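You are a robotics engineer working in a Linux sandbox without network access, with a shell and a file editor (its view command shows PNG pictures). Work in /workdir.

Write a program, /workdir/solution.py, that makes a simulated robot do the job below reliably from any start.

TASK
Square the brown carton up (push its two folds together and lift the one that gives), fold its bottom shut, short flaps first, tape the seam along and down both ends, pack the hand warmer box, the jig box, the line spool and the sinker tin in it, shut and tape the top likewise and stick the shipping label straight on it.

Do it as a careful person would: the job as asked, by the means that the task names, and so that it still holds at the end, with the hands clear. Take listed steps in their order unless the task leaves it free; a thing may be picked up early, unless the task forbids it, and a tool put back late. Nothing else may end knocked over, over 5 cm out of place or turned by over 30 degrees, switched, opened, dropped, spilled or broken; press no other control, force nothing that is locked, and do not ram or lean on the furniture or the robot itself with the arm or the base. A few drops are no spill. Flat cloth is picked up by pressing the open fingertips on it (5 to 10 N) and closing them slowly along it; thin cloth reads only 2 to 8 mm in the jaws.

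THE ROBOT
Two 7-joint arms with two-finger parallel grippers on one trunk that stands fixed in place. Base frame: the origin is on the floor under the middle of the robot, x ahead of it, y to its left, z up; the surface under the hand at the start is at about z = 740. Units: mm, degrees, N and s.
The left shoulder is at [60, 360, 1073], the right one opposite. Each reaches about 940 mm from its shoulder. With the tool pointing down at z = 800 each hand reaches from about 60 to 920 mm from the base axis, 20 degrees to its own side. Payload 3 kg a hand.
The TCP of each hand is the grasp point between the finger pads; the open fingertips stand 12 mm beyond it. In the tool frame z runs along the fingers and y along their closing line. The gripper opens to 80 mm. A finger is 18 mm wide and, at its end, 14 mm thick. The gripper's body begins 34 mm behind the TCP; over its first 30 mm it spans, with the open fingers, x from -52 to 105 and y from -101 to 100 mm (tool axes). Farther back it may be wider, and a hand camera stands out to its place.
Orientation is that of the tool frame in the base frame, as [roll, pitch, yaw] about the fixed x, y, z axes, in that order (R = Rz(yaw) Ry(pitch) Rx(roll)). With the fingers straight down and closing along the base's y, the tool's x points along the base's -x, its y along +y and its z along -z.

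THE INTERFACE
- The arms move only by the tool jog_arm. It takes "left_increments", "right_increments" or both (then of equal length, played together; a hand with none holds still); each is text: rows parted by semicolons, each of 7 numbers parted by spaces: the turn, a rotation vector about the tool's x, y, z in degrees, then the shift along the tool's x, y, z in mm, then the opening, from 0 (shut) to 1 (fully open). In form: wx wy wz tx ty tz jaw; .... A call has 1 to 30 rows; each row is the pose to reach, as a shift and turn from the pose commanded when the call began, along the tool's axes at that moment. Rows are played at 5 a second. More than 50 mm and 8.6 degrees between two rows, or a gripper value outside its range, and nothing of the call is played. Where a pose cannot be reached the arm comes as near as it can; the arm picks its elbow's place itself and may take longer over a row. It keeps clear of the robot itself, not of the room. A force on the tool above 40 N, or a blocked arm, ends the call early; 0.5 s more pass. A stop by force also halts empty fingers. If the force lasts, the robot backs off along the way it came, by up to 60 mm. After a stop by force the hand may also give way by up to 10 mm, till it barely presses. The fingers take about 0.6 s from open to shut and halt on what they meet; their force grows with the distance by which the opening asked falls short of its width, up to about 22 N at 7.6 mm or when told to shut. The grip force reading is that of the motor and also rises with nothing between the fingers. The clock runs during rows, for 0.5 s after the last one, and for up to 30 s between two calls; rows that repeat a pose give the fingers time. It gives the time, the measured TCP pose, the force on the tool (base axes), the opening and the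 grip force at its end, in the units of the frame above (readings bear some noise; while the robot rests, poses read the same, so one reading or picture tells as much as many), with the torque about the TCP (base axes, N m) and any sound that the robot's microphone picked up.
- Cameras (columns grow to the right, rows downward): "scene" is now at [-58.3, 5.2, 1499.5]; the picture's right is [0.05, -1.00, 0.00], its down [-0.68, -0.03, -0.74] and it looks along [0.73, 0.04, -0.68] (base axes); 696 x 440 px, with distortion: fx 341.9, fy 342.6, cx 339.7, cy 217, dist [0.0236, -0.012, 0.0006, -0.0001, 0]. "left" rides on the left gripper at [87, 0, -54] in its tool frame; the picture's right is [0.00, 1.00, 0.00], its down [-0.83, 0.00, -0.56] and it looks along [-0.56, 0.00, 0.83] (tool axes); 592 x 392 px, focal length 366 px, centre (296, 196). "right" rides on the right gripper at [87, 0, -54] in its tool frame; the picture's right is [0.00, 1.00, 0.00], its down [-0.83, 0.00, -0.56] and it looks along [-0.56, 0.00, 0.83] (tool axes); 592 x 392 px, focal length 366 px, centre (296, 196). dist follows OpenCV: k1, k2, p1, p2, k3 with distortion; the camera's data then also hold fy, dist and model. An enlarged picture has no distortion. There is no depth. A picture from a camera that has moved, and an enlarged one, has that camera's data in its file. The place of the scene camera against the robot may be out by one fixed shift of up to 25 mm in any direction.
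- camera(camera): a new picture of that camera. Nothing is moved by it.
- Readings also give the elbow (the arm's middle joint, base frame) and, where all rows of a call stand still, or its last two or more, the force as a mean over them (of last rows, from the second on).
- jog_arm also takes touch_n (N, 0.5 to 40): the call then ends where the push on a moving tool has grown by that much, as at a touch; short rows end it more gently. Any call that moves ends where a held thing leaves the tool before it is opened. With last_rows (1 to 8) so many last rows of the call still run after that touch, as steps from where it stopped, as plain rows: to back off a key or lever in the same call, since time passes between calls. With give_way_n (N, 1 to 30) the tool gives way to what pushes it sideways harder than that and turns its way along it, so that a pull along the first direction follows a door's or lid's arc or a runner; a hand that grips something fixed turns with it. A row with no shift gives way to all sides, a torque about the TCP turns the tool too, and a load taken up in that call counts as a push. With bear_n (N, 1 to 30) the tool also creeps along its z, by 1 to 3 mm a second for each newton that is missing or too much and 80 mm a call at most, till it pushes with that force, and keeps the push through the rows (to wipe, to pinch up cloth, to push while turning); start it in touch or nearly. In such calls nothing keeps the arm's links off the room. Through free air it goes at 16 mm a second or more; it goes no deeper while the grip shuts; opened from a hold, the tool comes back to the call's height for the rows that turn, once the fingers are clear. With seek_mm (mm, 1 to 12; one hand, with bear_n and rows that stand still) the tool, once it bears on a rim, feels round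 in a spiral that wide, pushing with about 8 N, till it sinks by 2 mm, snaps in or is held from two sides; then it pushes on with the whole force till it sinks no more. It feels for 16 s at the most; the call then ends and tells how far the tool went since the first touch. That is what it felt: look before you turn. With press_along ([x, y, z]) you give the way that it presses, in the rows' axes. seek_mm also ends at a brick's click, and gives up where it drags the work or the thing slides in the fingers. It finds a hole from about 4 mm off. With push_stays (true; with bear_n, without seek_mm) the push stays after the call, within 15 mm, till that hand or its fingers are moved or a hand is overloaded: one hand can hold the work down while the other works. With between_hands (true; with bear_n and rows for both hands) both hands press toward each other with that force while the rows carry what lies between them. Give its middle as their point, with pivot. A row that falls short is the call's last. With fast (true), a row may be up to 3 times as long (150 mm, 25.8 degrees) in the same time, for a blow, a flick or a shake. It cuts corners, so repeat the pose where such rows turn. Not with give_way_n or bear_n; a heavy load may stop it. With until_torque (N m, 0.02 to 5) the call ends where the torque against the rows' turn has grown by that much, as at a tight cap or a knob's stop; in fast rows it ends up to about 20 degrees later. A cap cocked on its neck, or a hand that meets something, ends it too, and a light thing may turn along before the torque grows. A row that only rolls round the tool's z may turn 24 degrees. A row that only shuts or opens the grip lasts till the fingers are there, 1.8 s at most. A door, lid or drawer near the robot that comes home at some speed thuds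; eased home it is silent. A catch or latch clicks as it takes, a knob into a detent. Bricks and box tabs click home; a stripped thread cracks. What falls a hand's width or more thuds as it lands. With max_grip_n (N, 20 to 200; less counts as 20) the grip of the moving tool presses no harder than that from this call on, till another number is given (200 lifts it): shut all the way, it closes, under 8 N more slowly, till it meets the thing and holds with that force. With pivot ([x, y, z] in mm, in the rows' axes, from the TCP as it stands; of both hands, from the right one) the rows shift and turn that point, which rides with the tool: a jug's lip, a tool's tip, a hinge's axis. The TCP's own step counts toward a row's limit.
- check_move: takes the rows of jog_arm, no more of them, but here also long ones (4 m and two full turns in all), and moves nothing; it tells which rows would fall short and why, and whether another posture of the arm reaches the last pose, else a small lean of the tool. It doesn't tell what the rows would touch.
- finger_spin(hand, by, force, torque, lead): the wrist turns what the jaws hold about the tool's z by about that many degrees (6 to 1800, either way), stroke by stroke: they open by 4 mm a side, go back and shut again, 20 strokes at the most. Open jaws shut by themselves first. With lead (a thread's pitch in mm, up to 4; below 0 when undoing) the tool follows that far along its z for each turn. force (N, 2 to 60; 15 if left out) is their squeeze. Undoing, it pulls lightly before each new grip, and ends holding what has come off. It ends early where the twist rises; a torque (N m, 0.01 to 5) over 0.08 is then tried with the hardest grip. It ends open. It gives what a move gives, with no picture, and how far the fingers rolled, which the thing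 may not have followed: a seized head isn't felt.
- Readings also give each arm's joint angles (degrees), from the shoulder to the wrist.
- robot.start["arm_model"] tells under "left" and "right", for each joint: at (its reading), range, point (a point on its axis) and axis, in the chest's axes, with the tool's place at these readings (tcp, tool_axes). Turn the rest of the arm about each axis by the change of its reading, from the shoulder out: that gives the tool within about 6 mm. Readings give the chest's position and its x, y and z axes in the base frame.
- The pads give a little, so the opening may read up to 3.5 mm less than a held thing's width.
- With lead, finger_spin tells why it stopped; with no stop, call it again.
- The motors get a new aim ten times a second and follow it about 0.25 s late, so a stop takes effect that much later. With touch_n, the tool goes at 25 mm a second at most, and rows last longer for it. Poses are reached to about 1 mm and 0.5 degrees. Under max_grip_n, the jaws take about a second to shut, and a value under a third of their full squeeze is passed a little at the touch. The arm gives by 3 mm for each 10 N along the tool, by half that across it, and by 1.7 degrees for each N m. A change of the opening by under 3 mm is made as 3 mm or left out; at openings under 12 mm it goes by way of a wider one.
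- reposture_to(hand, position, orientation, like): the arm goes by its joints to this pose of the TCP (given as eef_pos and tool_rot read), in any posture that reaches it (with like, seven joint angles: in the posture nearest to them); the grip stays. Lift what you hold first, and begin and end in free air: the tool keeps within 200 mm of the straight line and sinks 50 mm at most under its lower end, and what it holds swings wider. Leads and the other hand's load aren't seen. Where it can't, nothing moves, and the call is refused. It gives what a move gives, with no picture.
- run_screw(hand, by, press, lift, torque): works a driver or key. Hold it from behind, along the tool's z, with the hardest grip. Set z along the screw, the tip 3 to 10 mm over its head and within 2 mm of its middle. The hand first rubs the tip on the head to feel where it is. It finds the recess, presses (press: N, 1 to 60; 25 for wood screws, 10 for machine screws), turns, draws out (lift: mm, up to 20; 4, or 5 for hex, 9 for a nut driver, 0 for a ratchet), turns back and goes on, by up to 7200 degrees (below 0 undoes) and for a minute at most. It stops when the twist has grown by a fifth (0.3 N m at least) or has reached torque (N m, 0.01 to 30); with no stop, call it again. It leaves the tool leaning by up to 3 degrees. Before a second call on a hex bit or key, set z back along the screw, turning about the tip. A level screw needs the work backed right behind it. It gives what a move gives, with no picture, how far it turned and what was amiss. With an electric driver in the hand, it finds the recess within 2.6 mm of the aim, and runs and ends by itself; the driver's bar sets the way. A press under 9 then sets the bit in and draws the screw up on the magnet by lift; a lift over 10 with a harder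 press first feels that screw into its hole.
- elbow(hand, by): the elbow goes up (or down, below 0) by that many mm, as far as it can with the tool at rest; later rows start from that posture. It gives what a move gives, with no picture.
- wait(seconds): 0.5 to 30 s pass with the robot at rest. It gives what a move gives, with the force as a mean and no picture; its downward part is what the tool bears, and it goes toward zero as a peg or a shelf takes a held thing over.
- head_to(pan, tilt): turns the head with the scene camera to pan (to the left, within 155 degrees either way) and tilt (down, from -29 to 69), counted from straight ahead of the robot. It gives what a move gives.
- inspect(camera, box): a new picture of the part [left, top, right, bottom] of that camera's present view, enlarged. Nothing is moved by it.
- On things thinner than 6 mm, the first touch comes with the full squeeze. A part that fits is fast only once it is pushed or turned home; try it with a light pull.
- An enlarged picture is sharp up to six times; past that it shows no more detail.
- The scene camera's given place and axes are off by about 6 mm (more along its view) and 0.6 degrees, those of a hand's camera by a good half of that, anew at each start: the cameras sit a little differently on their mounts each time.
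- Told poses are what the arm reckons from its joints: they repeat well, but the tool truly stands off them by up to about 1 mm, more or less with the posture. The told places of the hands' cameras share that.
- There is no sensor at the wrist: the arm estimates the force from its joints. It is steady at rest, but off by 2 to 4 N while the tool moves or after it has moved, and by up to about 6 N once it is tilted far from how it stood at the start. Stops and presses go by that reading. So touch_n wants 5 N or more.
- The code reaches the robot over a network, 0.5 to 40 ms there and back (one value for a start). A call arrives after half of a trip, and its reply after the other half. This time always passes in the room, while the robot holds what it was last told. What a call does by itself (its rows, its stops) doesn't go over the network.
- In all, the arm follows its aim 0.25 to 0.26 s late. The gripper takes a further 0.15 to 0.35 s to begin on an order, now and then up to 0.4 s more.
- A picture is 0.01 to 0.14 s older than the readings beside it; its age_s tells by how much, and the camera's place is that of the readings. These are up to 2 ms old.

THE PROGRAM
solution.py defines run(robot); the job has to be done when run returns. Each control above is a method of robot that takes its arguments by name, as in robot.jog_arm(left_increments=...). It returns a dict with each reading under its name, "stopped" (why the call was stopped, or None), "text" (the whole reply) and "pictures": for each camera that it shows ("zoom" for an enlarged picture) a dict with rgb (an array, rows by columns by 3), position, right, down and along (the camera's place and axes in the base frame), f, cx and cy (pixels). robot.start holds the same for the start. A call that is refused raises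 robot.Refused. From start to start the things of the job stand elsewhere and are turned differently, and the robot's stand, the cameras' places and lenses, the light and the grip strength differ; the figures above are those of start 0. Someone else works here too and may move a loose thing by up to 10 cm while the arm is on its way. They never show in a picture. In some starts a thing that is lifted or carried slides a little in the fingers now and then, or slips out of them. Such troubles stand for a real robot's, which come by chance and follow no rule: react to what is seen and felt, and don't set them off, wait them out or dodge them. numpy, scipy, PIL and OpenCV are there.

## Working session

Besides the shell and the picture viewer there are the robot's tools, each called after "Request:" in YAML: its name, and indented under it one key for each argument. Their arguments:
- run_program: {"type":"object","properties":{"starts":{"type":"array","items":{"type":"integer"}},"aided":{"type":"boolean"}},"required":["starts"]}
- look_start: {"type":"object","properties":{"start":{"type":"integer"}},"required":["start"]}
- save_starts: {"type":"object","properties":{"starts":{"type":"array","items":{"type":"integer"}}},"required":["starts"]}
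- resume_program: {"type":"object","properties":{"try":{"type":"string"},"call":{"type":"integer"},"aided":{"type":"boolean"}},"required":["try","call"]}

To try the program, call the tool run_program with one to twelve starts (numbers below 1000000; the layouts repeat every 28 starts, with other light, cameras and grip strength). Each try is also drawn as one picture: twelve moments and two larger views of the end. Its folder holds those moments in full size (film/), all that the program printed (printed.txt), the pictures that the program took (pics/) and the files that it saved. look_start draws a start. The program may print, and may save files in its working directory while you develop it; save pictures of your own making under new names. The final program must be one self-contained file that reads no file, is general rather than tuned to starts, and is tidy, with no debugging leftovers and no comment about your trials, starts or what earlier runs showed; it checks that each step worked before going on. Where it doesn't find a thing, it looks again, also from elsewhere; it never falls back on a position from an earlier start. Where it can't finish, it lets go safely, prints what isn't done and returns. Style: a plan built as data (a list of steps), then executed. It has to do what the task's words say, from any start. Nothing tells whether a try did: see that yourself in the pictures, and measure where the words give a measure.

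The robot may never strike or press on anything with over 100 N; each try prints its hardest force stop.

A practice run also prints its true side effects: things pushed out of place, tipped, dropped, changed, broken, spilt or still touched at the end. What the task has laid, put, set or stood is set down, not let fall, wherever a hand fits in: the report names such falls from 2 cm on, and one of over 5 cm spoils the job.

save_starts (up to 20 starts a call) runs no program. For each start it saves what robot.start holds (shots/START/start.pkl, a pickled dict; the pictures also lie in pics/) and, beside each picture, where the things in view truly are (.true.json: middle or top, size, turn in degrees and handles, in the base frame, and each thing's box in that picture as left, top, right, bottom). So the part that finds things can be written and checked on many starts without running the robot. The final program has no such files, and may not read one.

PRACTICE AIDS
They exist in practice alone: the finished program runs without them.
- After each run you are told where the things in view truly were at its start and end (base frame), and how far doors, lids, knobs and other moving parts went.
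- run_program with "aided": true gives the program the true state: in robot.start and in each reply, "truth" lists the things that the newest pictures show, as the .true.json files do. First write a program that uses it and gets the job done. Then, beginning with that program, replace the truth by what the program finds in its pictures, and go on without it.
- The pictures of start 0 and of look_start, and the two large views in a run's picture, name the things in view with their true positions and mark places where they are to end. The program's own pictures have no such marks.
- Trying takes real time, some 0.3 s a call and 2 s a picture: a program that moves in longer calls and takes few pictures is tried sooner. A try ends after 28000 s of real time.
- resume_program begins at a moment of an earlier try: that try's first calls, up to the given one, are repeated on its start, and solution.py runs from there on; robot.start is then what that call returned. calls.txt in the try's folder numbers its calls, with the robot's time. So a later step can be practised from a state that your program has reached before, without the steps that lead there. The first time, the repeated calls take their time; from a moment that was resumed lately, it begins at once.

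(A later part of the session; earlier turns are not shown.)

Request:
run_program:
  starts: [144,150,154,155,156,157,158,159,160,161,162,163]

```text
start 144: the program ran to its end; ended at 1166 s after 681 calls; force stops 0; side effects: jig box was let fall 2 cm into its place; line spool was let fall 3 cm into its place; sinker tin was let fall 3 cm into its place; picture: runs/116_start144/film.png
truly, at the start (base frame, mm): hand warmer box middle [580.0, 122.0, 757.0], turned 11.0 degrees; brown carton inside top [655.0, -225.0, 818.0], turned -90.0 degrees; jig box middle [649.0, -49.0, 753.0], turned -124.0 degrees; line spool middle [784.0, 137.0, 752.0], turned 129.0 degrees; sinker tin middle [675.0, 191.0, 754.0], turned 10.0 degrees; shipping label middle [839.0, -30.0, 815.0], turned -77.0 degrees; brown carton back bottom flap middle [611.0, -375.0, 751.0], turned to 0.0 degrees (shut 90.0, open 0.0); brown carton right bottom flap middle [615.0, -400.0, 744.0], turned to -0.0 degrees (shut 90.0, open 0.0); brown carton back wall middle [700.0, -375.0, 751.0], turned to 178.0 degrees (shut 90.0, open 0.0); brown carton front bottom flap middle [611.0, -225.0, 742.0], turned to 0.0 degrees (shut 90.0, open 0.0); brown carton left bottom flap middle [615.0, -200.0, 748.0], turned to 0.0 degrees (shut 90.0, open 0.0); brown carton left wall middle [700.0, -200.0, 748.0], turned to 2.0 degrees (shut 90.0, open 0.0); brown carton back top flap middle [789.0, -375.0, 751.0], turned to 0.0 degrees (shut 90.0, open 0.0); brown carton left top flap middle [785.0, -200.0, 748.0], turned to 0.0 degrees (shut 90.0, open 0.0); brown carton front top flap middle [789.0, -225.0, 742.0], turned to 0.0 degrees (shut 90.0, open 0.0); blue tape gun middle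 [808.0, -571.0, 769.0], turned 33.0 degrees
truly, at the end (base frame, mm): brown carton middle [705.0, 100.0, 792.0], turned -80.0 degrees; shipping label middle [660.0, 94.0, 845.0], turned -171.0 degrees
truly, parts that move: brown carton back bottom flap turns from 90 (shut) to 0 (open) degrees: 0 at the start, -2.9 to 90.3 on the way, 90 at the end; brown carton right bottom flap turns from 90 (shut) to 0 (open) degrees: -0 at the start, -0 to 143.1 on the way, 89.7 at the end; brown carton back wall turns from 90 (shut) to 0 (open) degrees: 178 at the start, 45 to 178 on the way, 90.4 at the end; brown carton front bottom flap turns from 90 (shut) to 0 (open) degrees: 0 at the start, 0 to 90.3 on the way, 90 at the end; brown carton left bottom flap turns from 90 (shut) to 0 (open) degrees: 0 at the start, 0 to 144.8 on the way, 89.7 at the end; brown carton left wall turns from 90 (shut) to 0 (open) degrees: 2 at the start, 2 to 135.1 on the way, 89.6 at the end; brown carton back top flap turns from 90 (shut) to 0 (open) degrees: 0 at the start, -87 to 90.3 on the way, 90 at the end; brown carton left top flap turns from 90 (shut) to 0 (open) degrees: 0 at the start, -80.6 to 138.1 on the way, 89.9 at the end
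tape the top: stopped (right hand): the held thing left the tool; the commanded pose is now the measured one
The carton is packed, taped and labelled.

start 150: the program ran to its end; ended at 1484 s after 871 calls; force stops 0; side effects: hand warmer box was let fall 2 cm into its place; sinker tin was let fall 2 cm into its place; picture: runs/116_start150/film.png
truly, at the start (base frame, mm): brown carton middle [650.0, -125.0, 742.0], turned -90.0 degrees; hand warmer box middle [586.0, 55.0, 757.0], turned -170.0 degrees; brown carton inside top [605.0, -125.0, 818.0], turned -90.0 degrees; jig box middle [756.0, 296.0, 753.0], turned 80.0 degrees; line spool middle [704.0, 166.0, 752.0], turned 14.0 degrees; sinker tin middle [532.0, 143.0, 754.0], turned 32.0 degrees; shipping label middle [792.0, 116.0, 815.0], turned -82.0 degrees; brown carton back bottom flap middle [561.0, -275.0, 751.0], turned to 0.0 degrees (shut 90.0, open 0.0); brown carton front bottom flap middle [561.0, -125.0, 742.0], turned to 0.0 degrees (shut 90.0, open 0.0); brown carton left bottom flap middle [565.0, -100.0, 748.0], turned to 0.0 degrees (shut 90.0, open 0.0); brown carton back wall middle [650.0, -275.0, 751.0], turned to 178.0 degrees (shut 90.0, open 0.0); brown carton left wall middle [650.0, -100.0, 748.0], turned to 2.0 degrees (shut 90.0, open 0.0); brown carton back top flap middle [739.0, -275.0, 751.0], turned to 0.0 degrees (shut 90.0, open 0.0); brown carton left top flap middle [735.0, -100.0, 748.0], turned to 0.0 degrees (shut 90.0, open 0.0); brown carton front top flap middle [739.0, -125.0, 742.0], turned to 0.0 degrees (shut 90.0, open 0.0); label feeder middle [818.0, 120.0, 777.0], turned -82.0 degrees
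truly, at the end (base frame, mm): brown carton middle [674.0, -57.0, 792.0], turned -70.0 degrees; shipping label middle [633.0, -72.0, 845.0], turned -161.0 degrees
truly, parts that move: brown carton back bottom flap turns from 90 (shut) to 0 (open) degrees: 0 at the start, -2.9 to 90.3 on the way, 90 at the end; brown carton front bottom flap turns from 90 (shut) to 0 (open) degrees: 0 at the start, 0 to 90.3 on the way, 90 at the end; brown carton left bottom flap turns from 90 (shut) to 0 (open) degrees: 0 at the start, 0 to 142.9 on the way, 89.7 at the end; brown carton back wall turns from 90 (shut) to 0 (open) degrees: 178 at the start, 45 to 178 on the way, 90.3 at the end; brown carton left wall turns from 90 (shut) to 0 (open) degrees: 2 at the start, 2 to 135.1 on the way, 89.7 at the end; brown carton back top flap turns from 90 (shut) to 0 (open) degrees: 0 at the start, -87.2 to 90.3 on the way, 90 at the end; brown carton left top flap turns from 90 (shut) to 0 (open) degrees: 0 at the start, -81.1 to 138.3 on the way, 89.9 at the end; brown carton front top flap turns from 90 (shut) to 0 (open) degrees: 0 at the start, -85.1 to 90.3 on the way, 90.2 at the end
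square the carton up: the hand came down on something beside the line spool
tape the bottom: stopped (right hand): the held thing left the tool; the commanded pose is now the measured one
tape the bottom: stopped in row 4 (right hand): the held thing left the tool; the commanded pose is now the measured one
pack the jig box: stopped (left hand): the held thing left the tool; the commanded pose is now the measured one
tape the top: stopped in row 4 (right hand): the held thing left the tool; the commanded pose is now the measured one
The carton is packed, taped and labelled.

start 154: the program ran to its end; ended at 1090 s after 637 calls; force stops 0; side effects: hand warmer box was let fall 3 cm into its place; jig box was let fall 2 cm into its place; line spool was let fall 2 cm into its place; sinker tin was let fall 3 cm into its place; picture: runs/116_start154/film.png
truly, at the start (base frame, mm): brown carton middle [698.0, -166.0, 742.0], turned -85.0 degrees; hand warmer box middle [609.0, 2.0, 757.0], turned 73.0 degrees; brown carton inside top [654.0, -171.0, 818.0], turned -85.0 degrees; jig box middle [492.0, 48.0, 753.0], turned -170.0 degrees; line spool middle [489.0, 226.0, 752.0], turned -120.0 degrees; sinker tin middle [618.0, 207.0, 754.0], turned 88.0 degrees; shipping label middle [720.0, 108.0, 815.0], turned -112.0 degrees; brown carton back bottom flap middle [624.0, -324.0, 751.0], turned to 0.0 degrees (shut 90.0, open 0.0); label feeder middle [744.0, 98.0, 777.0], turned -112.0 degrees; blue tape gun middle [636.0, -487.0, 769.0], turned -8.0 degrees; brown carton back wall middle [712.0, -316.0, 751.0], turned to 178.0 degrees (shut 90.0, open 0.0); brown carton front bottom flap middle [610.0, -175.0, 742.0], turned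 to 0.0 degrees (shut 90.0, open 0.0); brown carton left bottom flap middle [611.0, -149.0, 748.0], turned to 0.0 degrees (shut 90.0, open 0.0); brown carton left wall middle [696.0, -141.0, 748.0], turned to 2.0 degrees (shut 90.0, open 0.0); brown carton back top flap middle [801.0, -307.0, 751.0], turned to 0.0 degrees (shut 90.0, open 0.0); brown carton front top flap middle [787.0, -158.0, 742.0], turned to 0.0 degrees (shut 90.0, open 0.0)
truly, at the end (base frame, mm): brown carton middle [660.0, -23.0, 792.0], turned -63.0 degrees; hand warmer box middle [580.0, 8.0, 764.0], turned -142.0 degrees; shipping label middle [619.0, -40.0, 845.0], turned -154.0 degrees
truly, parts that move: brown carton back bottom flap turns from 90 (shut) to 0 (open) degrees: 0 at the start, -2.9 to 90.3 on the way, 90 at the end; brown carton back wall turns from 90 (shut) to 0 (open) degrees: 178 at the start, 45 to 178 on the way, 90.4 at the end; brown carton front bottom flap turns from 90 (shut) to 0 (open) degrees: 0 at the start, 0 to 90.3 on the way, 90 at the end; brown carton left bottom flap turns from 90 (shut) to 0 (open) degrees: 0 at the start, 0 to 141.6 on the way, 89.7 at the end; brown carton left wall turns from 90 (shut) to 0 (open) degrees: 2 at the start, 2 to 135.1 on the way, 89.6 at the end; brown carton back top flap turns from 90 (shut) to 0 (open) degrees: 0 at the start, -86.5 to 90.3 on the way, 90.1 at the end; brown carton front top flap turns from 90 (shut) to 0 (open) degrees: 0 at the start, -85.6 to 90.3 on the way, 90.3 at the end; brown carton left top flap turns from 90 (shut) to 0 (open) degrees: 0 at the start, -80.8 to 138.6 on the way, 90 at the end
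The carton is packed, taped and labelled.

start 155: the program ran to its end; ended at 3292 s after 2457 calls; force stops 0; side effects: hand warmer box was let fall 2 cm into its place; picture: runs/116_start155/film.png
truly, at the start (base frame, mm): brown carton middle [700.0, -125.0, 742.0], turned -90.0 degrees; hand warmer box middle [614.0, 36.0, 757.0], turned -102.0 degrees; brown carton inside top [655.0, -125.0, 818.0], turned -90.0 degrees; jig box middle [608.0, 190.0, 753.0], turned -160.0 degrees; line spool middle [590.0, 301.0, 752.0], turned -114.0 degrees; sinker tin middle [768.0, 291.0, 754.0], turned 5.0 degrees; shipping label middle [840.0, 55.0, 815.0], turned -66.0 degrees; brown carton back bottom flap middle [611.0, -275.0, 751.0], turned to 0.0 degrees (shut 90.0, open 0.0); brown carton right bottom flap middle [615.0, -300.0, 744.0], turned to -0.0 degrees (shut 90.0, open 0.0); brown carton back wall middle [700.0, -275.0, 751.0], turned to 178.0 degrees (shut 90.0, open 0.0); brown carton front bottom flap middle [611.0, -125.0, 742.0], turned to 0.0 degrees (shut 90.0, open 0.0); brown carton left bottom flap middle [615.0, -100.0, 748.0], turned to 0.0 degrees (shut 90.0, open 0.0); brown carton back top flap middle [789.0, -275.0, 751.0], turned to 0.0 degrees (shut 90.0, open 0.0); brown carton left wall middle [700.0, -100.0, 748.0], turned to 2.0 degrees (shut 90.0, open 0.0); brown carton front top flap middle [789.0, -125.0, 742.0], turned to 0.0 degrees (shut 90.0, open 0.0); brown carton left top flap middle [785.0, -100.0, 748.0], turned to 0.0 degrees (shut 90.0, open 0.0)
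truly, at the end (base frame, mm): brown carton middle [768.0, -144.0, 792.0], turned -60.0 degrees; line spool middle [590.0, 301.0, 752.0], turned -114.0 degrees; shipping label middle [726.0, -163.0, 845.0], turned -149.0 degrees
truly, parts that move: brown carton back bottom flap turns from 90 (shut) to 0 (open) degrees: 0 at the start, -2.9 to 90.3 on the way, 89.9 at the end; brown carton right bottom flap turns from 90 (shut) to 0 (open) degrees: -0 at the start, -0 to 143.3 on the way, 89.7 at the end; brown carton back wall turns from 90 (shut) to 0 (open) degrees: 178 at the start, 45 to 178 on the way, 90.3 at the end; brown carton front bottom flap turns from 90 (shut) to 0 (open) degrees: 0 at the start, 0 to 90.3 on the way, 89.9 at the end; brown carton left bottom flap turns from 90 (shut) to 0 (open) degrees: 0 at the start, 0 to 139.3 on the way, 89.7 at the end; brown carton back top flap turns from 90 (shut) to 0 (open) degrees: 0 at the start, -86.8 to 90.3 on the way, 89.9 at the end; brown carton left wall turns from 90 (shut) to 0 (open) degrees: 2 at the start, 2 to 135.1 on the way, 89.7 at the end; brown carton front top flap turns from 90 (shut) to 0 (open) degrees: 0 at the start, -85.1 to 90.3 on the way, 90.2 at the end
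square the carton up: the fingers missed the jig box
square the carton up: the jig box isn't where it was put
square the carton up: stopped in row 4 (left hand): the held thing left the tool; the commanded pose is now the measured one
square the carton up: stopped in row 4 (left hand): the held thing left the tool; the commanded pose is now the measured one
pack the jig box: the jig box can't be taken
pack the jig box: the jig box can't be taken
pack the jig box: the jig box can't be taken
pack the jig box: the jig box can't be taken
pack the jig box: the jig box can't be taken
pack the line spool: the line spool can't be taken
pack the line spool: the line spool can't be taken
stick the label on: the label feeder is nowhere to be seen
stick the label on: the label feeder is nowhere to be seen
stick the label on: the label feeder is nowhere to be seen
stick the label on: the label doesn't lie flat and straight on the carton
The carton is packed, taped and labelled.

start 156: the program ran to its end; ended at 1161 s after 675 calls; force stops 0; side effects: hand warmer box was let fall 2 cm into its place; sinker tin was let fall 2 cm into its place; picture: runs/116_start156/film.png
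truly, at the start (base frame, mm): brown carton middle [661.0, -128.0, 742.0], turned -94.0 degrees; hand warmer box middle [726.0, 51.0, 757.0], turned 23.0 degrees; brown carton inside top [617.0, -125.0, 818.0], turned -94.0 degrees; jig box middle [682.0, 162.0, 753.0], turned -63.0 degrees; line spool middle [579.0, 145.0, 752.0], turned -45.0 degrees; sinker tin middle [678.0, 290.0, 754.0], turned 6.0 degrees; shipping label middle [851.0, 142.0, 815.0], turned -108.0 degrees; brown carton back bottom flap middle [563.0, -271.0, 751.0], turned to 0.0 degrees (shut 90.0, open 0.0); brown carton right bottom flap middle [565.0, -297.0, 744.0], turned to -0.0 degrees (shut 90.0, open 0.0); brown carton back wall middle [651.0, -277.0, 751.0], turned to 178.0 degrees (shut 90.0, open 0.0); brown carton front bottom flap middle [573.0, -122.0, 742.0], turned to 0.0 degrees (shut 90.0, open 0.0); brown carton left bottom flap middle [578.0, -97.0, 748.0], turned to 0.0 degrees (shut 90.0, open 0.0); brown carton back top flap middle [740.0, -283.0, 751.0], turned to 0.0 degrees (shut 90.0, open 0.0); brown carton left wall middle [663.0, -103.0, 748.0], turned to 2.0 degrees (shut 90.0, open 0.0); brown carton front top flap middle [750.0, -134.0, 742.0], turned to 0.0 degrees (shut 90.0, open 0.0); brown carton left top flap middle [748.0, -108.0, 748.0], turned to 0.0 degrees (shut 90.0, open 0.0)
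truly, at the end (base frame, mm): brown carton middle [703.0, -22.0, 792.0], turned -61.0 degrees; shipping label middle [662.0, -40.0, 845.0], turned -152.0 degrees
truly, parts that move: brown carton back bottom flap turns from 90 (shut) to 0 (open) degrees: 0 at the start, -2.9 to 90.3 on the way, 90 at the end; brown carton right bottom flap turns from 90 (shut) to 0 (open) degrees: -0 at the start, -0 to 136.5 on the way, 89.7 at the end; brown carton back wall turns from 90 (shut) to 0 (open) degrees: 178 at the start, 45 to 178 on the way, 90.3 at the end; brown carton front bottom flap turns from 90 (shut) to 0 (open) degrees: 0 at the start, 0 to 90.3 on the way, 90 at the end; brown carton left bottom flap turns from 90 (shut) to 0 (open) degrees: 0 at the start, 0 to 142 on the way, 89.7 at the end; brown carton back top flap turns from 90 (shut) to 0 (open) degrees: 0 at the start, -86.8 to 90.3 on the way, 90 at the end; brown carton left wall turns from 90 (shut) to 0 (open) degrees: 2 at the start, 2 to 135.1 on the way, 89.7 at the end; brown carton front top flap turns from 90 (shut) to 0 (open) degrees: 0 at the start, -84.4 to 90.3 on the way, 90.3 at the end
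pack the jig box: stopped in row 4 (left hand): the held thing left the tool; the commanded pose is now the measured one
pack the sinker tin: stopped in row 4 (left hand): the held thing left the tool; the commanded pose is now the measured one
The carton is packed, taped and labelled.

start 157: the program ran to its end; ended at 1173 s after 689 calls; force stops 0; side effects: hand warmer box was let fall 2 cm into its place; jig box was let fall 2 cm into its place; sinker tin was let fall 3 cm into its place; picture: runs/116_start157/film.png
truly, at the start (base frame, mm): brown carton middle [650.0, -275.0, 742.0], turned -90.0 degrees; hand warmer box middle [680.0, 5.0, 757.0], turned -10.0 degrees; brown carton inside top [605.0, -275.0, 818.0], turned -90.0 degrees; jig box middle [527.0, -56.0, 753.0], turned -78.0 degrees; line spool middle [608.0, -93.0, 752.0], turned 11.0 degrees; sinker tin middle [553.0, 138.0, 754.0], turned -57.0 degrees; shipping label middle [824.0, -81.0, 815.0], turned -104.0 degrees; brown carton left bottom flap middle [565.0, -250.0, 748.0], turned to 0.0 degrees (shut 90.0, open 0.0); brown carton front bottom flap middle [561.0, -275.0, 742.0], turned to 0.0 degrees (shut 90.0, open 0.0); brown carton back bottom flap middle [561.0, -425.0, 751.0], turned to 0.0 degrees (shut 90.0, open 0.0); label feeder middle [849.0, -87.0, 777.0], turned -104.0 degrees; brown carton left wall middle [650.0, -250.0, 748.0], turned to 2.0 degrees (shut 90.0, open 0.0); brown carton back wall middle [650.0, -425.0, 751.0], turned to 178.0 degrees (shut 90.0, open 0.0); brown carton left top flap middle [735.0, -250.0, 748.0], turned to 0.0 degrees (shut 90.0, open 0.0); brown carton front top flap middle [739.0, -275.0, 742.0],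 turned to 0.0 degrees (shut 90.0, open 0.0); brown carton back top flap middle [739.0, -425.0, 751.0], turned to 0.0 degrees (shut 90.0, open 0.0)
truly, at the end (base frame, mm): brown carton middle [634.0, -194.0, 792.0], turned -90.0 degrees; shipping label middle [587.0, -193.0, 845.0], turned 179.0 degrees; brown carton right top flap middle [557.0, -258.0, 839.0], turned to 89.9 degrees (shut 90.0, open 0.0); brown carton right wall middle [556.0, -296.0, 792.0], turned to 89.6 degrees (shut 90.0, open 0.0); brown carton back top flap middle [519.0, -194.0, 843.0], turned to 90.0 degrees (shut 90.0, open 0.0)
truly, parts that move: brown carton left bottom flap turns from 90 (shut) to 0 (open) degrees: 0 at the start, 0 to 143 on the way, 89.7 at the end; brown carton front bottom flap turns from 90 (shut) to 0 (open) degrees: 0 at the start, 0 to 90.3 on the way, 90 at the end; brown carton back bottom flap turns from 90 (shut) to 0 (open) degrees: 0 at the start, -2.9 to 90.3 on the way, 90 at the end; brown carton left wall turns from 90 (shut) to 0 (open) degrees: 2 at the start, 2 to 135.1 on the way, 89.6 at the end; brown carton back wall turns from 90 (shut) to 0 (open) degrees: 178 at the start, 45 to 178 on the way, 90.4 at the end; brown carton left top flap turns from 90 (shut) to 0 (open) degrees: 0 at the start, -80.3 to 138.1 on the way, 89.9 at the end; brown carton front top flap turns from 90 (shut) to 0 (open) degrees: 0 at the start, -84.4 to 90.3 on the way, 90.2 at the end; brown carton back top flap turns from 90 (shut) to 0 (open) degrees: 0 at the start, -87.3 to 90.3 on the way, 90 at the end
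square the carton up: stopped (left hand): the held thing left the tool; the commanded pose is now the measured one
The carton is packed, taped and labelled.

start 158: the program ran to its end; ended at 1138 s after 667 calls; force stops 1, the hardest at 40 N; side effects: hand warmer box was let fall 3 cm into its place; jig box was let fall 2 cm into its place; picture: runs/116_start158/film.png
truly, at the start (base frame, mm): hand warmer box middle [748.0, 114.0, 757.0], turned -139.0 degrees; brown carton inside top [532.0, -216.0, 818.0], turned -88.0 degrees; jig box middle [548.0, 1.0, 753.0], turned -70.0 degrees; line spool middle [508.0, 196.0, 752.0], turned -27.0 degrees; sinker tin middle [584.0, 105.0, 754.0], turned -165.0 degrees; shipping label middle [770.0, -32.0, 815.0], turned -81.0 degrees; brown carton back bottom flap middle [494.0, -367.0, 751.0], turned to 0.0 degrees (shut 90.0, open 0.0); brown carton back wall middle [582.0, -364.0, 751.0], turned to 178.0 degrees (shut 90.0, open 0.0); brown carton front bottom flap middle [488.0, -218.0, 742.0], turned to 0.0 degrees (shut 90.0, open 0.0); brown carton left bottom flap middle [491.0, -192.0, 748.0], turned to 0.0 degrees (shut 90.0, open 0.0); brown carton left wall middle [576.0, -189.0, 748.0], turned to 2.0 degrees (shut 90.0, open 0.0); brown carton back top flap middle [671.0, -361.0, 751.0], turned to 0.0 degrees (shut 90.0, open 0.0); brown carton front top flap middle [666.0, -211.0, 742.0], turned to 0.0 degrees (shut 90.0, open 0.0); brown carton left top flap middle [661.0, -186.0, 748.0], turned to 0.0 degrees (shut 90.0, open 0.0); label feeder middle [796.0, -28.0, 777.0], turned -81.0 degrees; blue tape gun middle [661.0, -571.0, 769.0], turned 15.0 degrees
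truly, at the end (base frame, mm): brown carton middle [582.0, 110.0, 792.0], turned -60.0 degrees; shipping label middle [542.0, 91.0, 845.0], turned -150.0 degrees; brown carton left top flap middle [484.0, 127.0, 839.0], turned to 89.9 degrees (shut 90.0, open 0.0)
truly, parts that move: brown carton back bottom flap turns from 90 (shut) to 0 (open) degrees: 0 at the start, -2.9 to 90.3 on the way, 90 at the end; brown carton back wall turns from 90 (shut) to 0 (open) degrees: 178 at the start, 45 to 178 on the way, 90.6 at the end; brown carton front bottom flap turns from 90 (shut) to 0 (open) degrees: 0 at the start, 0 to 90.3 on the way, 90 at the end; brown carton left bottom flap turns from 90 (shut) to 0 (open) degrees: 0 at the start, 0 to 146 on the way, 89.7 at the end; brown carton left wall turns from 90 (shut) to 0 (open) degrees: 2 at the start, 2 to 135.1 on the way, 89.4 at the end; brown carton back top flap turns from 90 (shut) to 0 (open) degrees: 0 at the start, -87.6 to 90.3 on the way, 90.1 at the end; brown carton front top flap turns from 90 (shut) to 0 (open) degrees: 0 at the start, -85.8 to 90.3 on the way, 90.2 at the end; brown carton left top flap turns from 90 (shut) to 0 (open) degrees: 0 at the start, -80.4 to 138.6 on the way, 89.9 at the end
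square the carton up: the hand came down on something beside the sinker tin
square the carton up: stopped in row 4 (left hand): the force on the tool passed its limit at 40 N 
The carton is packed, taped and labelled.

start 159: the program ran to its end; ended at 1070 s after 622 calls; force stops 0; side effects: hand warmer box was let fall 3 cm into its place; jig box was let fall 2 cm into its place; picture: runs/116_start159/film.png
truly, at the start (base frame, mm): brown carton middle [650.0, -125.0, 742.0], turned -90.0 degrees; hand warmer box middle [650.0, 74.0, 757.0], turned -63.0 degrees; brown carton inside top [605.0, -125.0, 818.0], turned -90.0 degrees; jig box middle [537.0, 93.0, 753.0], turned 72.0 degrees; line spool middle [499.0, 245.0, 752.0], turned -159.0 degrees; sinker tin middle [600.0, 209.0, 754.0], turned -42.0 degrees; shipping label middle [798.0, 132.0, 815.0], turned -121.0 degrees; label feeder middle [820.0, 118.0, 777.0], turned -121.0 degrees; brown carton back bottom flap middle [561.0, -275.0, 751.0], turned to 0.0 degrees (shut 90.0, open 0.0); brown carton right bottom flap middle [565.0, -300.0, 744.0], turned to -0.0 degrees (shut 90.0, open 0.0); brown carton front bottom flap middle [561.0, -125.0, 742.0], turned to 0.0 degrees (shut 90.0, open 0.0); brown carton left bottom flap middle [565.0, -100.0, 748.0], turned to 0.0 degrees (shut 90.0, open 0.0); brown carton back wall middle [650.0, -275.0, 751.0], turned to 178.0 degrees (shut 90.0, open 0.0); brown carton left wall middle [650.0, -100.0, 748.0], turned to 2.0 degrees (shut 90.0, open 0.0); brown carton back top flap middle [739.0, -275.0, 751.0], turned to 0.0 degrees (shut 90.0, open 0.0); brown carton left top flap middle [735.0, -100.0, 748.0], turned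 to 0.0 degrees (shut 90.0, open 0.0)
truly, at the end (base frame, mm): brown carton middle [662.0, -21.0, 792.0], turned -65.0 degrees; shipping label middle [621.0, -36.0, 845.0], turned -155.0 degrees
truly, parts that move: brown carton back bottom flap turns from 90 (shut) to 0 (open) degrees: 0 at the start, -2.9 to 90.3 on the way, 90 at the end; brown carton right bottom flap turns from 90 (shut) to 0 (open) degrees: -0 at the start, -0 to 141.3 on the way, 89.7 at the end; brown carton front bottom flap turns from 90 (shut) to 0 (open) degrees: 0 at the start, 0 to 90.3 on the way, 90 at the end; brown carton left bottom flap turns from 90 (shut) to 0 (open) degrees: 0 at the start, 0 to 142 on the way, 89.7 at the end; brown carton back wall turns from 90 (shut) to 0 (open) degrees: 178 at the start, 45 to 178 on the way, 90.5 at the end; brown carton left wall turns from 90 (shut) to 0 (open) degrees: 2 at the start, 2 to 135.1 on the way, 89.5 at the end; brown carton back top flap turns from 90 (shut) to 0 (open) degrees: 0 at the start, -87.8 to 90.3 on the way, 90.1 at the end; brown carton left top flap turns from 90 (shut) to 0 (open) degrees: 0 at the start, -80.8 to 138.6 on the way, 90 at the end
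tape the bottom: stopped (right hand): the held thing left the tool; the commanded pose is now the measured one
The carton is packed, taped and labelled.

start 160: the program ran to its end; ended at 1251 s after 732 calls; force stops 0; side effects: hand warmer box was let fall 2 cm into its place; jig box was let fall 2 cm into its place; line spool was let fall 3 cm into its place; sinker tin was let fall 3 cm into its place; picture: runs/116_start160/film.png
truly, at the start (base frame, mm): hand warmer box middle [644.0, 13.0, 757.0], turned -117.0 degrees; brown carton inside top [555.0, -225.0, 818.0], turned -90.0 degrees; jig box middle [534.0, 169.0, 753.0], turned 1.0 degrees; line spool middle [480.0, -43.0, 752.0], turned 157.0 degrees; sinker tin middle [630.0, 121.0, 754.0], turned 55.0 degrees; shipping label middle [771.0, -64.0, 815.0], turned -64.0 degrees; brown carton left bottom flap middle [515.0, -200.0, 748.0], turned to 0.0 degrees (shut 90.0, open 0.0); brown carton front bottom flap middle [511.0, -225.0, 742.0], turned to 0.0 degrees (shut 90.0, open 0.0); brown carton back bottom flap middle [511.0, -375.0, 751.0], turned to 0.0 degrees (shut 90.0, open 0.0); brown carton left wall middle [600.0, -200.0, 748.0], turned to 2.0 degrees (shut 90.0, open 0.0); brown carton back wall middle [600.0, -375.0, 751.0], turned to 178.0 degrees (shut 90.0, open 0.0); brown carton left top flap middle [685.0, -200.0, 748.0], turned to 0.0 degrees (shut 90.0, open 0.0); brown carton front top flap middle [689.0, -225.0, 742.0], turned to 0.0 degrees (shut 90.0, open 0.0); brown carton back top flap middle [689.0, -375.0, 751.0], turned to 0.0 degrees (shut 90.0, open 0.0); label feeder middle [795.0, -53.0, 777.0], turned -64.0 degrees; jig paint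 tin middle [1079.0, 200.0, 1202.0], turned -108.0 degrees
truly, at the end (base frame, mm): brown carton middle [598.0, 47.0, 792.0], turned -61.0 degrees; shipping label middle [556.0, 28.0, 845.0], turned -150.0 degrees
truly, parts that move: brown carton left bottom flap turns from 90 (shut) to 0 (open) degrees: 0 at the start, 0 to 145.1 on the way, 89.7 at the end; brown carton front bottom flap turns from 90 (shut) to 0 (open) degrees: 0 at the start, 0 to 90.3 on the way, 90 at the end; brown carton back bottom flap turns from 90 (shut) to 0 (open) degrees: 0 at the start, -2.8 to 90.3 on the way, 90 at the end; brown carton left wall turns from 90 (shut) to 0 (open) degrees: 2 at the start, 2 to 135.1 on the way, 89.3 at the end; brown carton back wall turns from 90 (shut) to 0 (open) degrees: 178 at the start, 45 to 178 on the way, 90.7 at the end; brown carton left top flap turns from 90 (shut) to 0 (open) degrees: 0 at the start, -80.4 to 138.7 on the way, 90 at the end; brown carton front top flap turns from 90 (shut) to 0 (open) degrees: 0 at the start, -86.5 to 90.3 on the way, 90.3 at the end; brown carton back top flap turns from 90 (shut) to 0 (open) degrees: 0 at the start, -86.8 to 90.3 on the way, 90 at the end
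tape the top: stopped (right hand): the held thing left the tool; the commanded pose is now the measured one
The carton is packed, taped and labelled.

start 161: the program ran to its end; ended at 1078 s after 619 calls; force stops 0; side effects: hand warmer box was let fall 2 cm into its place; jig box was let fall 2 cm into its place; sinker tin was let fall 2 cm into its place; picture: runs/116_start161/film.png
truly, at the start (base frame, mm): brown carton middle [700.0, -125.0, 742.0], turned -90.0 degrees; hand warmer box middle [655.0, 124.0, 757.0], turned 45.0 degrees; brown carton inside top [655.0, -125.0, 818.0], turned -90.0 degrees; jig box middle [666.0, 28.0, 753.0], turned 3.0 degrees; line spool middle [575.0, 276.0, 752.0], turned 67.0 degrees; sinker tin middle [688.0, 278.0, 754.0], turned -10.0 degrees; shipping label middle [795.0, 92.0, 815.0], turned -100.0 degrees; brown carton back bottom flap middle [611.0, -275.0, 751.0], turned to 0.0 degrees (shut 90.0, open 0.0); brown carton back wall middle [700.0, -275.0, 751.0], turned to 178.0 degrees (shut 90.0, open 0.0); brown carton front bottom flap middle [611.0, -125.0, 742.0], turned to 0.0 degrees (shut 90.0, open 0.0); brown carton back top flap middle [789.0, -275.0, 751.0], turned to 0.0 degrees (shut 90.0, open 0.0); brown carton left bottom flap middle [615.0, -100.0, 748.0], turned to 0.0 degrees (shut 90.0, open 0.0); brown carton left wall middle [700.0, -100.0, 748.0], turned to 2.0 degrees (shut 90.0, open 0.0); blue tape gun middle [728.0, -493.0, 769.0], turned 20.0 degrees; brown carton front top flap middle [789.0, -125.0, 742.0], turned to 0.0 degrees (shut 90.0, open 0.0); brown carton left top flap middle [785.0, -100.0, 748.0], turned to 0.0 degrees (shut 90.0, open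 0.0)
truly, at the end (base frame, mm): brown carton middle [699.0, -25.0, 792.0], turned -61.0 degrees; shipping label middle [654.0, -47.0, 845.0], turned -151.0 degrees
truly, parts that move: brown carton back bottom flap turns from 90 (shut) to 0 (open) degrees: 0 at the start, -2.9 to 90.3 on the way, 90 at the end; brown carton back wall turns from 90 (shut) to 0 (open) degrees: 178 at the start, 45 to 178 on the way, 90.4 at the end; brown carton front bottom flap turns from 90 (shut) to 0 (open) degrees: 0 at the start, 0 to 90.3 on the way, 90 at the end; brown carton back top flap turns from 90 (shut) to 0 (open) degrees: 0 at the start, -85.9 to 90.3 on the way, 90.1 at the end; brown carton left bottom flap turns from 90 (shut) to 0 (open) degrees: 0 at the start, 0 to 140.8 on the way, 89.7 at the end; brown carton left wall turns from 90 (shut) to 0 (open) degrees: 2 at the start, 2 to 135.1 on the way, 89.6 at the end; brown carton front top flap turns from 90 (shut) to 0 (open) degrees: 0 at the start, -86 to 90.3 on the way, 90.3 at the end; brown carton left top flap turns from 90 (shut) to 0 (open) degrees: 0 at the start, -80.2 to 138.6 on the way, 90 at the end
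The carton is packed, taped and labelled.

start 162: the program ran to its end; ended at 1190 s after 695 calls; force stops 0; side effects: sinker tin was let fall 2 cm into its place; picture: runs/116_start162/film.png
truly, at the start (base frame, mm): hand warmer box middle [690.0, 24.0, 757.0], turned -68.0 degrees; brown carton inside top [655.0, -225.0, 818.0], turned -90.0 degrees; jig box middle [582.0, 1.0, 753.0], turned -64.0 degrees; line spool middle [627.0, 182.0, 752.0], turned 156.0 degrees; sinker tin middle [737.0, 165.0, 754.0], turned -68.0 degrees; shipping label middle [856.0, -12.0, 815.0], turned -75.0 degrees; brown carton back bottom flap middle [611.0, -375.0, 751.0], turned to 0.0 degrees (shut 90.0, open 0.0); brown carton front bottom flap middle [611.0, -225.0, 742.0], turned to 0.0 degrees (shut 90.0, open 0.0); brown carton left bottom flap middle [615.0, -200.0, 748.0], turned to 0.0 degrees (shut 90.0, open 0.0); brown carton back wall middle [700.0, -375.0, 751.0], turned to 178.0 degrees (shut 90.0, open 0.0); brown carton left wall middle [700.0, -200.0, 748.0], turned to 2.0 degrees (shut 90.0, open 0.0); brown carton back top flap middle [789.0, -375.0, 751.0], turned to 0.0 degrees (shut 90.0, open 0.0); brown carton left top flap middle [785.0, -200.0, 748.0], turned to 0.0 degrees (shut 90.0, open 0.0); brown carton front top flap middle [789.0, -225.0, 742.0], turned to 0.0 degrees (shut 90.0, open 0.0); label feeder middle [881.0, -5.0, 777.0], turned -75.0 degrees
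truly, at the end (base frame, mm): brown carton middle [689.0, 213.0, 792.0], turned -111.0 degrees; hand warmer box middle [651.0, 290.0, 764.0], turned 177.0 degrees; brown carton inside top [617.0, 240.0, 748.0], turned -111.0 degrees; jig box middle [584.0, 184.0, 760.0], turned 175.0 degrees; line spool middle [578.0, 263.0, 758.0], turned -164.0 degrees; sinker tin middle [661.0, 215.0, 759.0], turned 114.0 degrees; shipping label middle [593.0, 258.0, 845.0], turned -21.0 degrees; brown carton back top flap middle [580.0, 252.0, 843.0], turned to 90.1 degrees (shut 90.0, open 0.0); brown carton left top flap middle [640.0, 299.0, 839.0], turned to 89.9 degrees (shut 90.0, open 0.0); brown carton back wall middle [544.0, 266.0, 792.0], turned to 90.8 degrees (shut 90.0, open 0.0); brown carton front top flap middle [653.0, 227.0, 843.0], turned to 90.2 degrees (shut 90.0, open 0.0); brown carton right top flap middle [594.0, 180.0, 839.0], turned to 89.9 degrees (shut 90.0, open 0.0); brown carton left wall middle [653.0, 335.0, 792.0], turned to 89.2 degrees (shut 90.0, open 0.0)
truly, parts that move: brown carton back bottom flap turns from 90 (shut) to 0 (open) degrees: 0 at the start, -3 to 90.3 on the way, 90 at the end; brown carton front bottom flap turns from 90 (shut) to 0 (open) degrees: 0 at the start, 0 to 90.3 on the way, 90 at the end; brown carton left bottom flap turns from 90 (shut) to 0 (open) degrees: 0 at the start, 0 to 143.8 on the way, 89.7 at the end; brown carton back wall turns from 90 (shut) to 0 (open) degrees: 178 at the start, 45 to 178 on the way, 90.8 at the end; brown carton left wall turns from 90 (shut) to 0 (open) degrees: 2 at the start, 2 to 135.1 on the way, 89.2 at the end; brown carton back top flap turns from 90 (shut) to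 0 (open) degrees: 0 at the start, -87.3 to 90.3 on the way, 90.1 at the end; brown carton left top flap turns from 90 (shut) to 0 (open) degrees: 0 at the start, -81 to 138.6 on the way, 89.9 at the end; brown carton front top flap turns from 90 (shut) to 0 (open) degrees: 0 at the start, -85 to 90.3 on the way, 90.2 at the end
The carton is packed, taped and labelled.

start 163: the program ran to its end; ended at 1393 s after 808 calls; force stops 0; side effects: hand warmer box was let fall 2 cm into its place; jig box was let fall 2 cm into its place; line spool was let fall 3 cm into its place; picture: runs/116_start163/film.png
truly, at the start (base frame, mm): brown carton middle [650.0, -225.0, 742.0], turned -90.0 degrees; hand warmer box middle [616.0, -62.0, 757.0], turned -77.0 degrees; brown carton inside top [605.0, -225.0, 818.0], turned -90.0 degrees; jig box middle [682.0, 48.0, 753.0], turned -4.0 degrees; line spool middle [528.0, -35.0, 752.0], turned 67.0 degrees; sinker tin middle [561.0, 111.0, 754.0], turned 53.0 degrees; shipping label middle [812.0, -35.0, 815.0], turned -96.0 degrees; brown carton front bottom flap middle [561.0, -225.0, 742.0], turned to 0.0 degrees (shut 90.0, open 0.0); brown carton left bottom flap middle [565.0, -200.0, 748.0], turned to 0.0 degrees (shut 90.0, open 0.0); brown carton back bottom flap middle [561.0, -375.0, 751.0], turned to 0.0 degrees (shut 90.0, open 0.0); brown carton right bottom flap middle [565.0, -400.0, 744.0], turned to -0.0 degrees (shut 90.0, open 0.0); brown carton left wall middle [650.0, -200.0, 748.0], turned to 2.0 degrees (shut 90.0, open 0.0); brown carton back wall middle [650.0, -375.0, 751.0], turned to 178.0 degrees (shut 90.0, open 0.0); brown carton left top flap middle [735.0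, -200.0, 748.0], turned to 0.0 degrees (shut 90.0, open 0.0); brown carton front top flap middle [739.0, -225.0, 742.0], turned to 0.0 degrees (shut 90.0, open 0.0); brown carton back top flap middle [739.0, -375.0, 751.0], turned to 0.0 degrees (shut 90.0, open 0.0)
truly, at the end (base frame, mm): brown carton middle [686.0, -174.0, 792.0], turned -71.0 degrees; shipping label middle [642.0, -191.0, 845.0], turned -161.0 degrees; brown carton right top flap middle [634.0, -260.0, 839.0], turned to 89.9 degrees (shut 90.0, open 0.0); brown carton back top flap middle [577.0, -214.0, 843.0], turned to 90.0 degrees (shut 90.0, open 0.0)
truly, parts that move: brown carton front bottom flap turns from 90 (shut) to 0 (open) degrees: 0 at the start, 0 to 90.3 on the way, 90 at the end; brown carton left bottom flap turns from 90 (shut) to 0 (open) degrees: 0 at the start, 0 to 145.5 on the way, 89.7 at the end; brown carton back bottom flap turns from 90 (shut) to 0 (open) degrees: 0 at the start, -2.9 to 90.3 on the way, 90 at the end; brown carton right bottom flap turns from 90 (shut) to 0 (open) degrees: -0 at the start, -0 to 143.7 on the way, 89.7 at the end; brown carton left wall turns from 90 (shut) to 0 (open) degrees: 2 at the start, 2 to 135.1 on the way, 89.2 at the end; brown carton back wall turns from 90 (shut) to 0 (open) degrees: 178 at the start, 45 to 178 on the way, 90.8 at the end; brown carton left top flap turns from 90 (shut) to 0 (open) degrees: 0 at the start, -80 to 138.6 on the way, 89.9 at the end; brown carton front top flap turns from 90 (shut) to 0 (open) degrees: 0 at the start, -86.1 to 90.3 on the way, 90.2 at the end
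tape the bottom: stopped (right hand): the held thing left the tool; the commanded pose is now the measured one
pack the hand warmer box: stopped (left hand): the held thing left the tool; the commanded pose is now the measured one
The carton is packed, taped and labelled.
```

View /workdir/runs/116_start155/film.png

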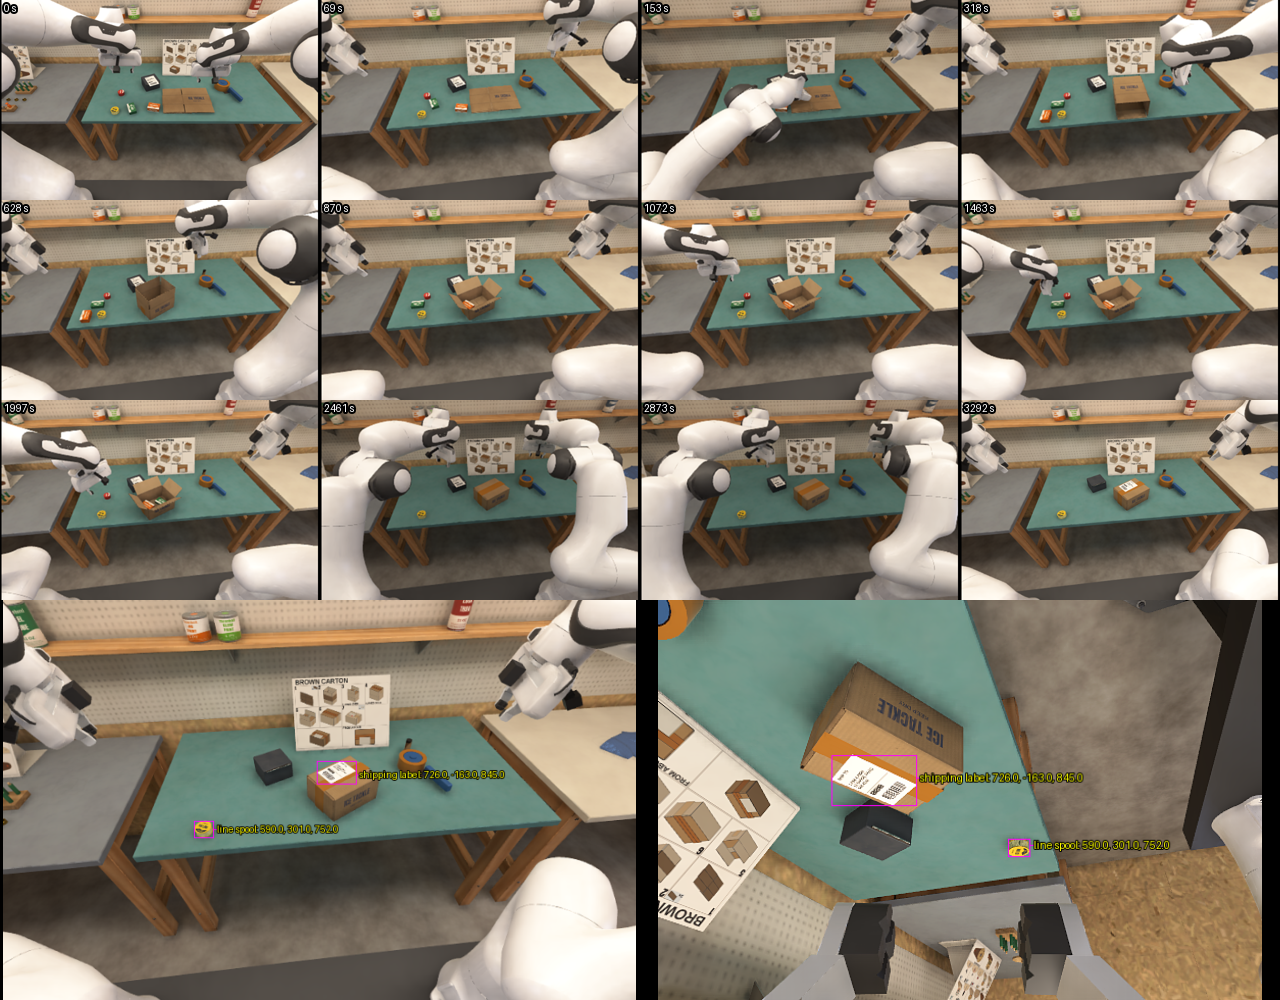

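```bash
cd /workdir; cp solution.py dev/final_v7.py; awk '{printf "%s:%s ", $1, substr($4,1,3)} NR==260{exit}' runs/116_start155/calls.txt; echo; sed -n '/    def is_inside/,/    def shut/p' src/e_work.py | head -90
```

```text
1:rep 2:rep 3:rep 4:rep 5:hea 6:cam 7:ins 8:ins 9:ins 10:ins 11:rep 12:rep 13:rep 14:rep 15:cam 16:rep 17:rep 18:rep 19:cam 20:rep 21:rep 22:rep 23:rep 24:cam 25:rep 26:rep 27:rep 28:cam 29:rep 30:rep 31:cam 32:jog 33:rep 34:rep 35:rep 36:cam 37:rep 38:cam 39:jog 40:cam 41:jog 42:jog 43:jog 44:jog 45:rep 46:rep 47:rep 48:rep 49:rep 50:ins 51:ins 52:ins 53:ins 54:rep 55:rep 56:rep 57:cam 58:rep 59:cam 60:jog 61:cam 62:jog 63:jog 64:jog 65:jog 66:rep 67:rep 68:rep 69:rep 70:jog 71:jog 72:jog 73:jog 74:jog 75:cam 76:rep 77:rep 78:ins 79:ins 80:ins 81:ins 82:jog 83:rep 84:rep 85:cam 86:jog 87:cam 88:jog 89:jog 90:jog 91:jog 92:rep 93:rep 94:ins 95:ins 96:ins 97:ins 98:ins 99:ins 100:rep 101:rep 102:rep 103:cam 104:rep 105:rep 106:rep 107:cam 108:jog 109:rep 110:rep 111:rep 112:jog 113:jog 114:jog 115:jog 116:jog 117:ins 118:rep 119:rep 120:cam 121:rep 122:rep 123:rep 124:rep 125:rep 126:rep 127:cam 128:jog 129:rep 130:rep 131:rep 132:rep 133:rep 134:rep 135:rep 136:rep 137:cam 138:jog 139:cam 140:jog 141:jog 142:jog 143:jog 144:rep 145:rep 146:rep 147:rep 148:jog 149:jog 150:jog 151:rep 152:rep 153:ins 154:ins 155:ins 156:ins 157:ins 158:ins 159:rep 160:rep 161:cam 162:rep 163:rep 164:rep 165:cam 166:jog 167:rep 168:rep 169:ins 170:ins 171:jog 172:jog 173:jog 174:jog 175:jog 176:rep 177:rep 178:rep 179:rep 180:ins 181:ins 182:ins 183:jog 184:rep 185:rep 186:rep 187:rep 188:ins 189:jog 190:ins 191:jog 192:jog 193:jog 194:jog 195:jog 196:jog 197:jog 198:wai 199:jog 200:rep 201:rep 202:rep 203:rep 204:ins 205:ins 206:ins 207:jog 208:rep 209:rep 210:rep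 211:rep 212:ins 213:ins 214:ins 215:jog 216:jog 217:jog 218:jog 219:jog 220:jog 221:jog 222:jog 223:rep 224:rep 225:ins 226:ins 227:ins 228:jog 229:rep 230:rep 231:rep 232:rep 233:ins 234:ins 235:ins 236:jog 237:wai 238:jog 239:rep 240:rep 241:rep 242:rep 243:rep 244:ins 245:ins 246:ins 247:rep 248:rep 249:rep 250:ins 251:jog 252:wai 253:jog 254:rep 255:rep 256:rep 257:ins 258:ins 259:ins 260:jog 
    def is_inside(self, name):
        outlook = self.carton.p, self.carton.yaw - 90, 330, (12, 20)
        try:
            view = self.look_from("left", *outlook)
        except NoWay:
            view = self.look_from("right", *outlook)
        rows, columns = np.nonzero(view.mask(ITEMS[name].colour))
        points = view.on_level(np.column_stack([columns, rows]), TABLE + 30)
        inside = standing_box(self.carton.p, self.carton.yaw, 200, 150, 100).distance(points) == 0
        return inside.sum() * (view.depth(self.carton.p - Z * 25) / view.f) ** 2 > 150

    def pack(self, name):
        mover, item = self.mover, ITEMS[name]
        if name in self.packed:
            return
        self.take(name)
        self.centre(lambda carton: packing_script(carton, item))
        script = self.ready(lambda carton: packing_script(carton, item))
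        self.check_hold("left")
        mover.perform(script[:-1], True)
        mover.move(**script[-1])
        if mover.measured("left").p[2] - packing_pose(self.carton, item).p[2] > 14:
            raise Trouble("the hand doesn't get down into the carton")
        self.let_go("left", (item.width + 12) / 80)
        mover.shift("left", Z * 50, step=12)
        mover.shift("left", Z * 80)
        if not self.is_inside(name):
            raise Trouble("the %s isn't in the carton" % name)
        self.packed.add(name)
        self.see_carton()

    # ---- the label

    def label_place(self):
        """Where the carton is to stand for its label, which hand takes that, and on which side its camera goes."""
        def assess(option):
            spot, hold = option
            peel, lay = peel_script(self.spots[LABEL], *hold), lay_script(spot, *hold) + dab_script(spot, hold[0])
            spare = 0 if spot is self.carton else 10
            if (gap_to(sweep(peel), [carton_box(spot, 3)]) > 10 + spare and self.on_table(spot.p) > 90 + spare
                    and gap_to(sweep(lay), self.fixtures()) > spare):
                margin = min(reach[hold], self.margin(lay))
                return margin + 4 if margin < 0 or not spare else min(margin, self.slide_leans(spot)[0])

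        reach = {hold: self.margin(peel_script(self.spots[LABEL], *hold)) for hold in itertools.product(HANDS, (1, -1))}
        spots = [Spot(self.carton.p + heading(yaw) * shift, yaw)
                 for shift in range(-260, 201, 20) for yaw in (135, 120, 110, 100, 90, 80, 70)]
        spots.sort(key=lambda spot: math.dist(spot.p, self.carton.p) + 1.5 * abs(spot.yaw - self.carton.yaw))
        options = itertools.product([self.carton] + spots, [hold for hold in reach if reach[hold] > 2])
        option = self.first_fit(options, assess, 5, 60)[1]
        if not option:
            raise NoRoom("there is no room to take the label")
        return option

    def see_label(self):
        """How the label has shifted and turned in the fingers, to the other hand's camera."""
        holder = self.label_hold[0]
        hand = self.mover.measured(holder)
        sheet = [block((-LABEL_WIDTH / 2, 0, -LABEL_LENGTH / 2), (LABEL_WIDTH / 2, 0, LABEL_LENGTH / 2))]

        def model(values):
            held = held_label(*values)
            return set_at(sheet, hand.p + hand.R @ held.p, hand.R @ held.R)
        view = self.eyes.zoom(other(holder), hand.p + hand.R[:, 2] * 60, 130)
        found = fit([view], Looks(("shaded white",), ("table", "card", "amber", "dark")), model,
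                    [(0, 0, 0, 0)], (4, 3, 3, 4), 0.7, (3, 1, 1, 10))
        if DEV: print('label',found.values.round(1),round(found.seen,2),round(found.wrong,2),end=' ')
        sure = found.seen > 0.55 and found.wrong < 0.1 and (np.abs(found.values) < (25, 20, 20, 35)).all()
        if not sure and self.locate(LABEL, self.eyes.look(self.spots[FEEDER].p, 130)):
            self.held[holder] = self.mover.load[holder] = None
            raise Trouble("the label has stayed in its feeder")
        return found.values[:3] * (np.abs(found.values[:3]) > (5, 3, 2)) * sure

    def take_label(self):
        if LABEL in self.held.values():
            return
        if LABEL not in self.spots:
            self.find(LABEL)
        for _ in range(5):
            label = self.spots[LABEL]
            spot, self.label_hold = self.label_place()
            hand = self.label_hold[0]
            if spot is not self.carton:
                self.slide(spot)
                continue
            self.mover.grip(**{hand: 1.0})
            views = [self.look_from(hand, label.p, label.yaw, 260)]
            if not self.locate(LABEL, views):
                self.find(FEEDER)
                self.find(LABEL)
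```

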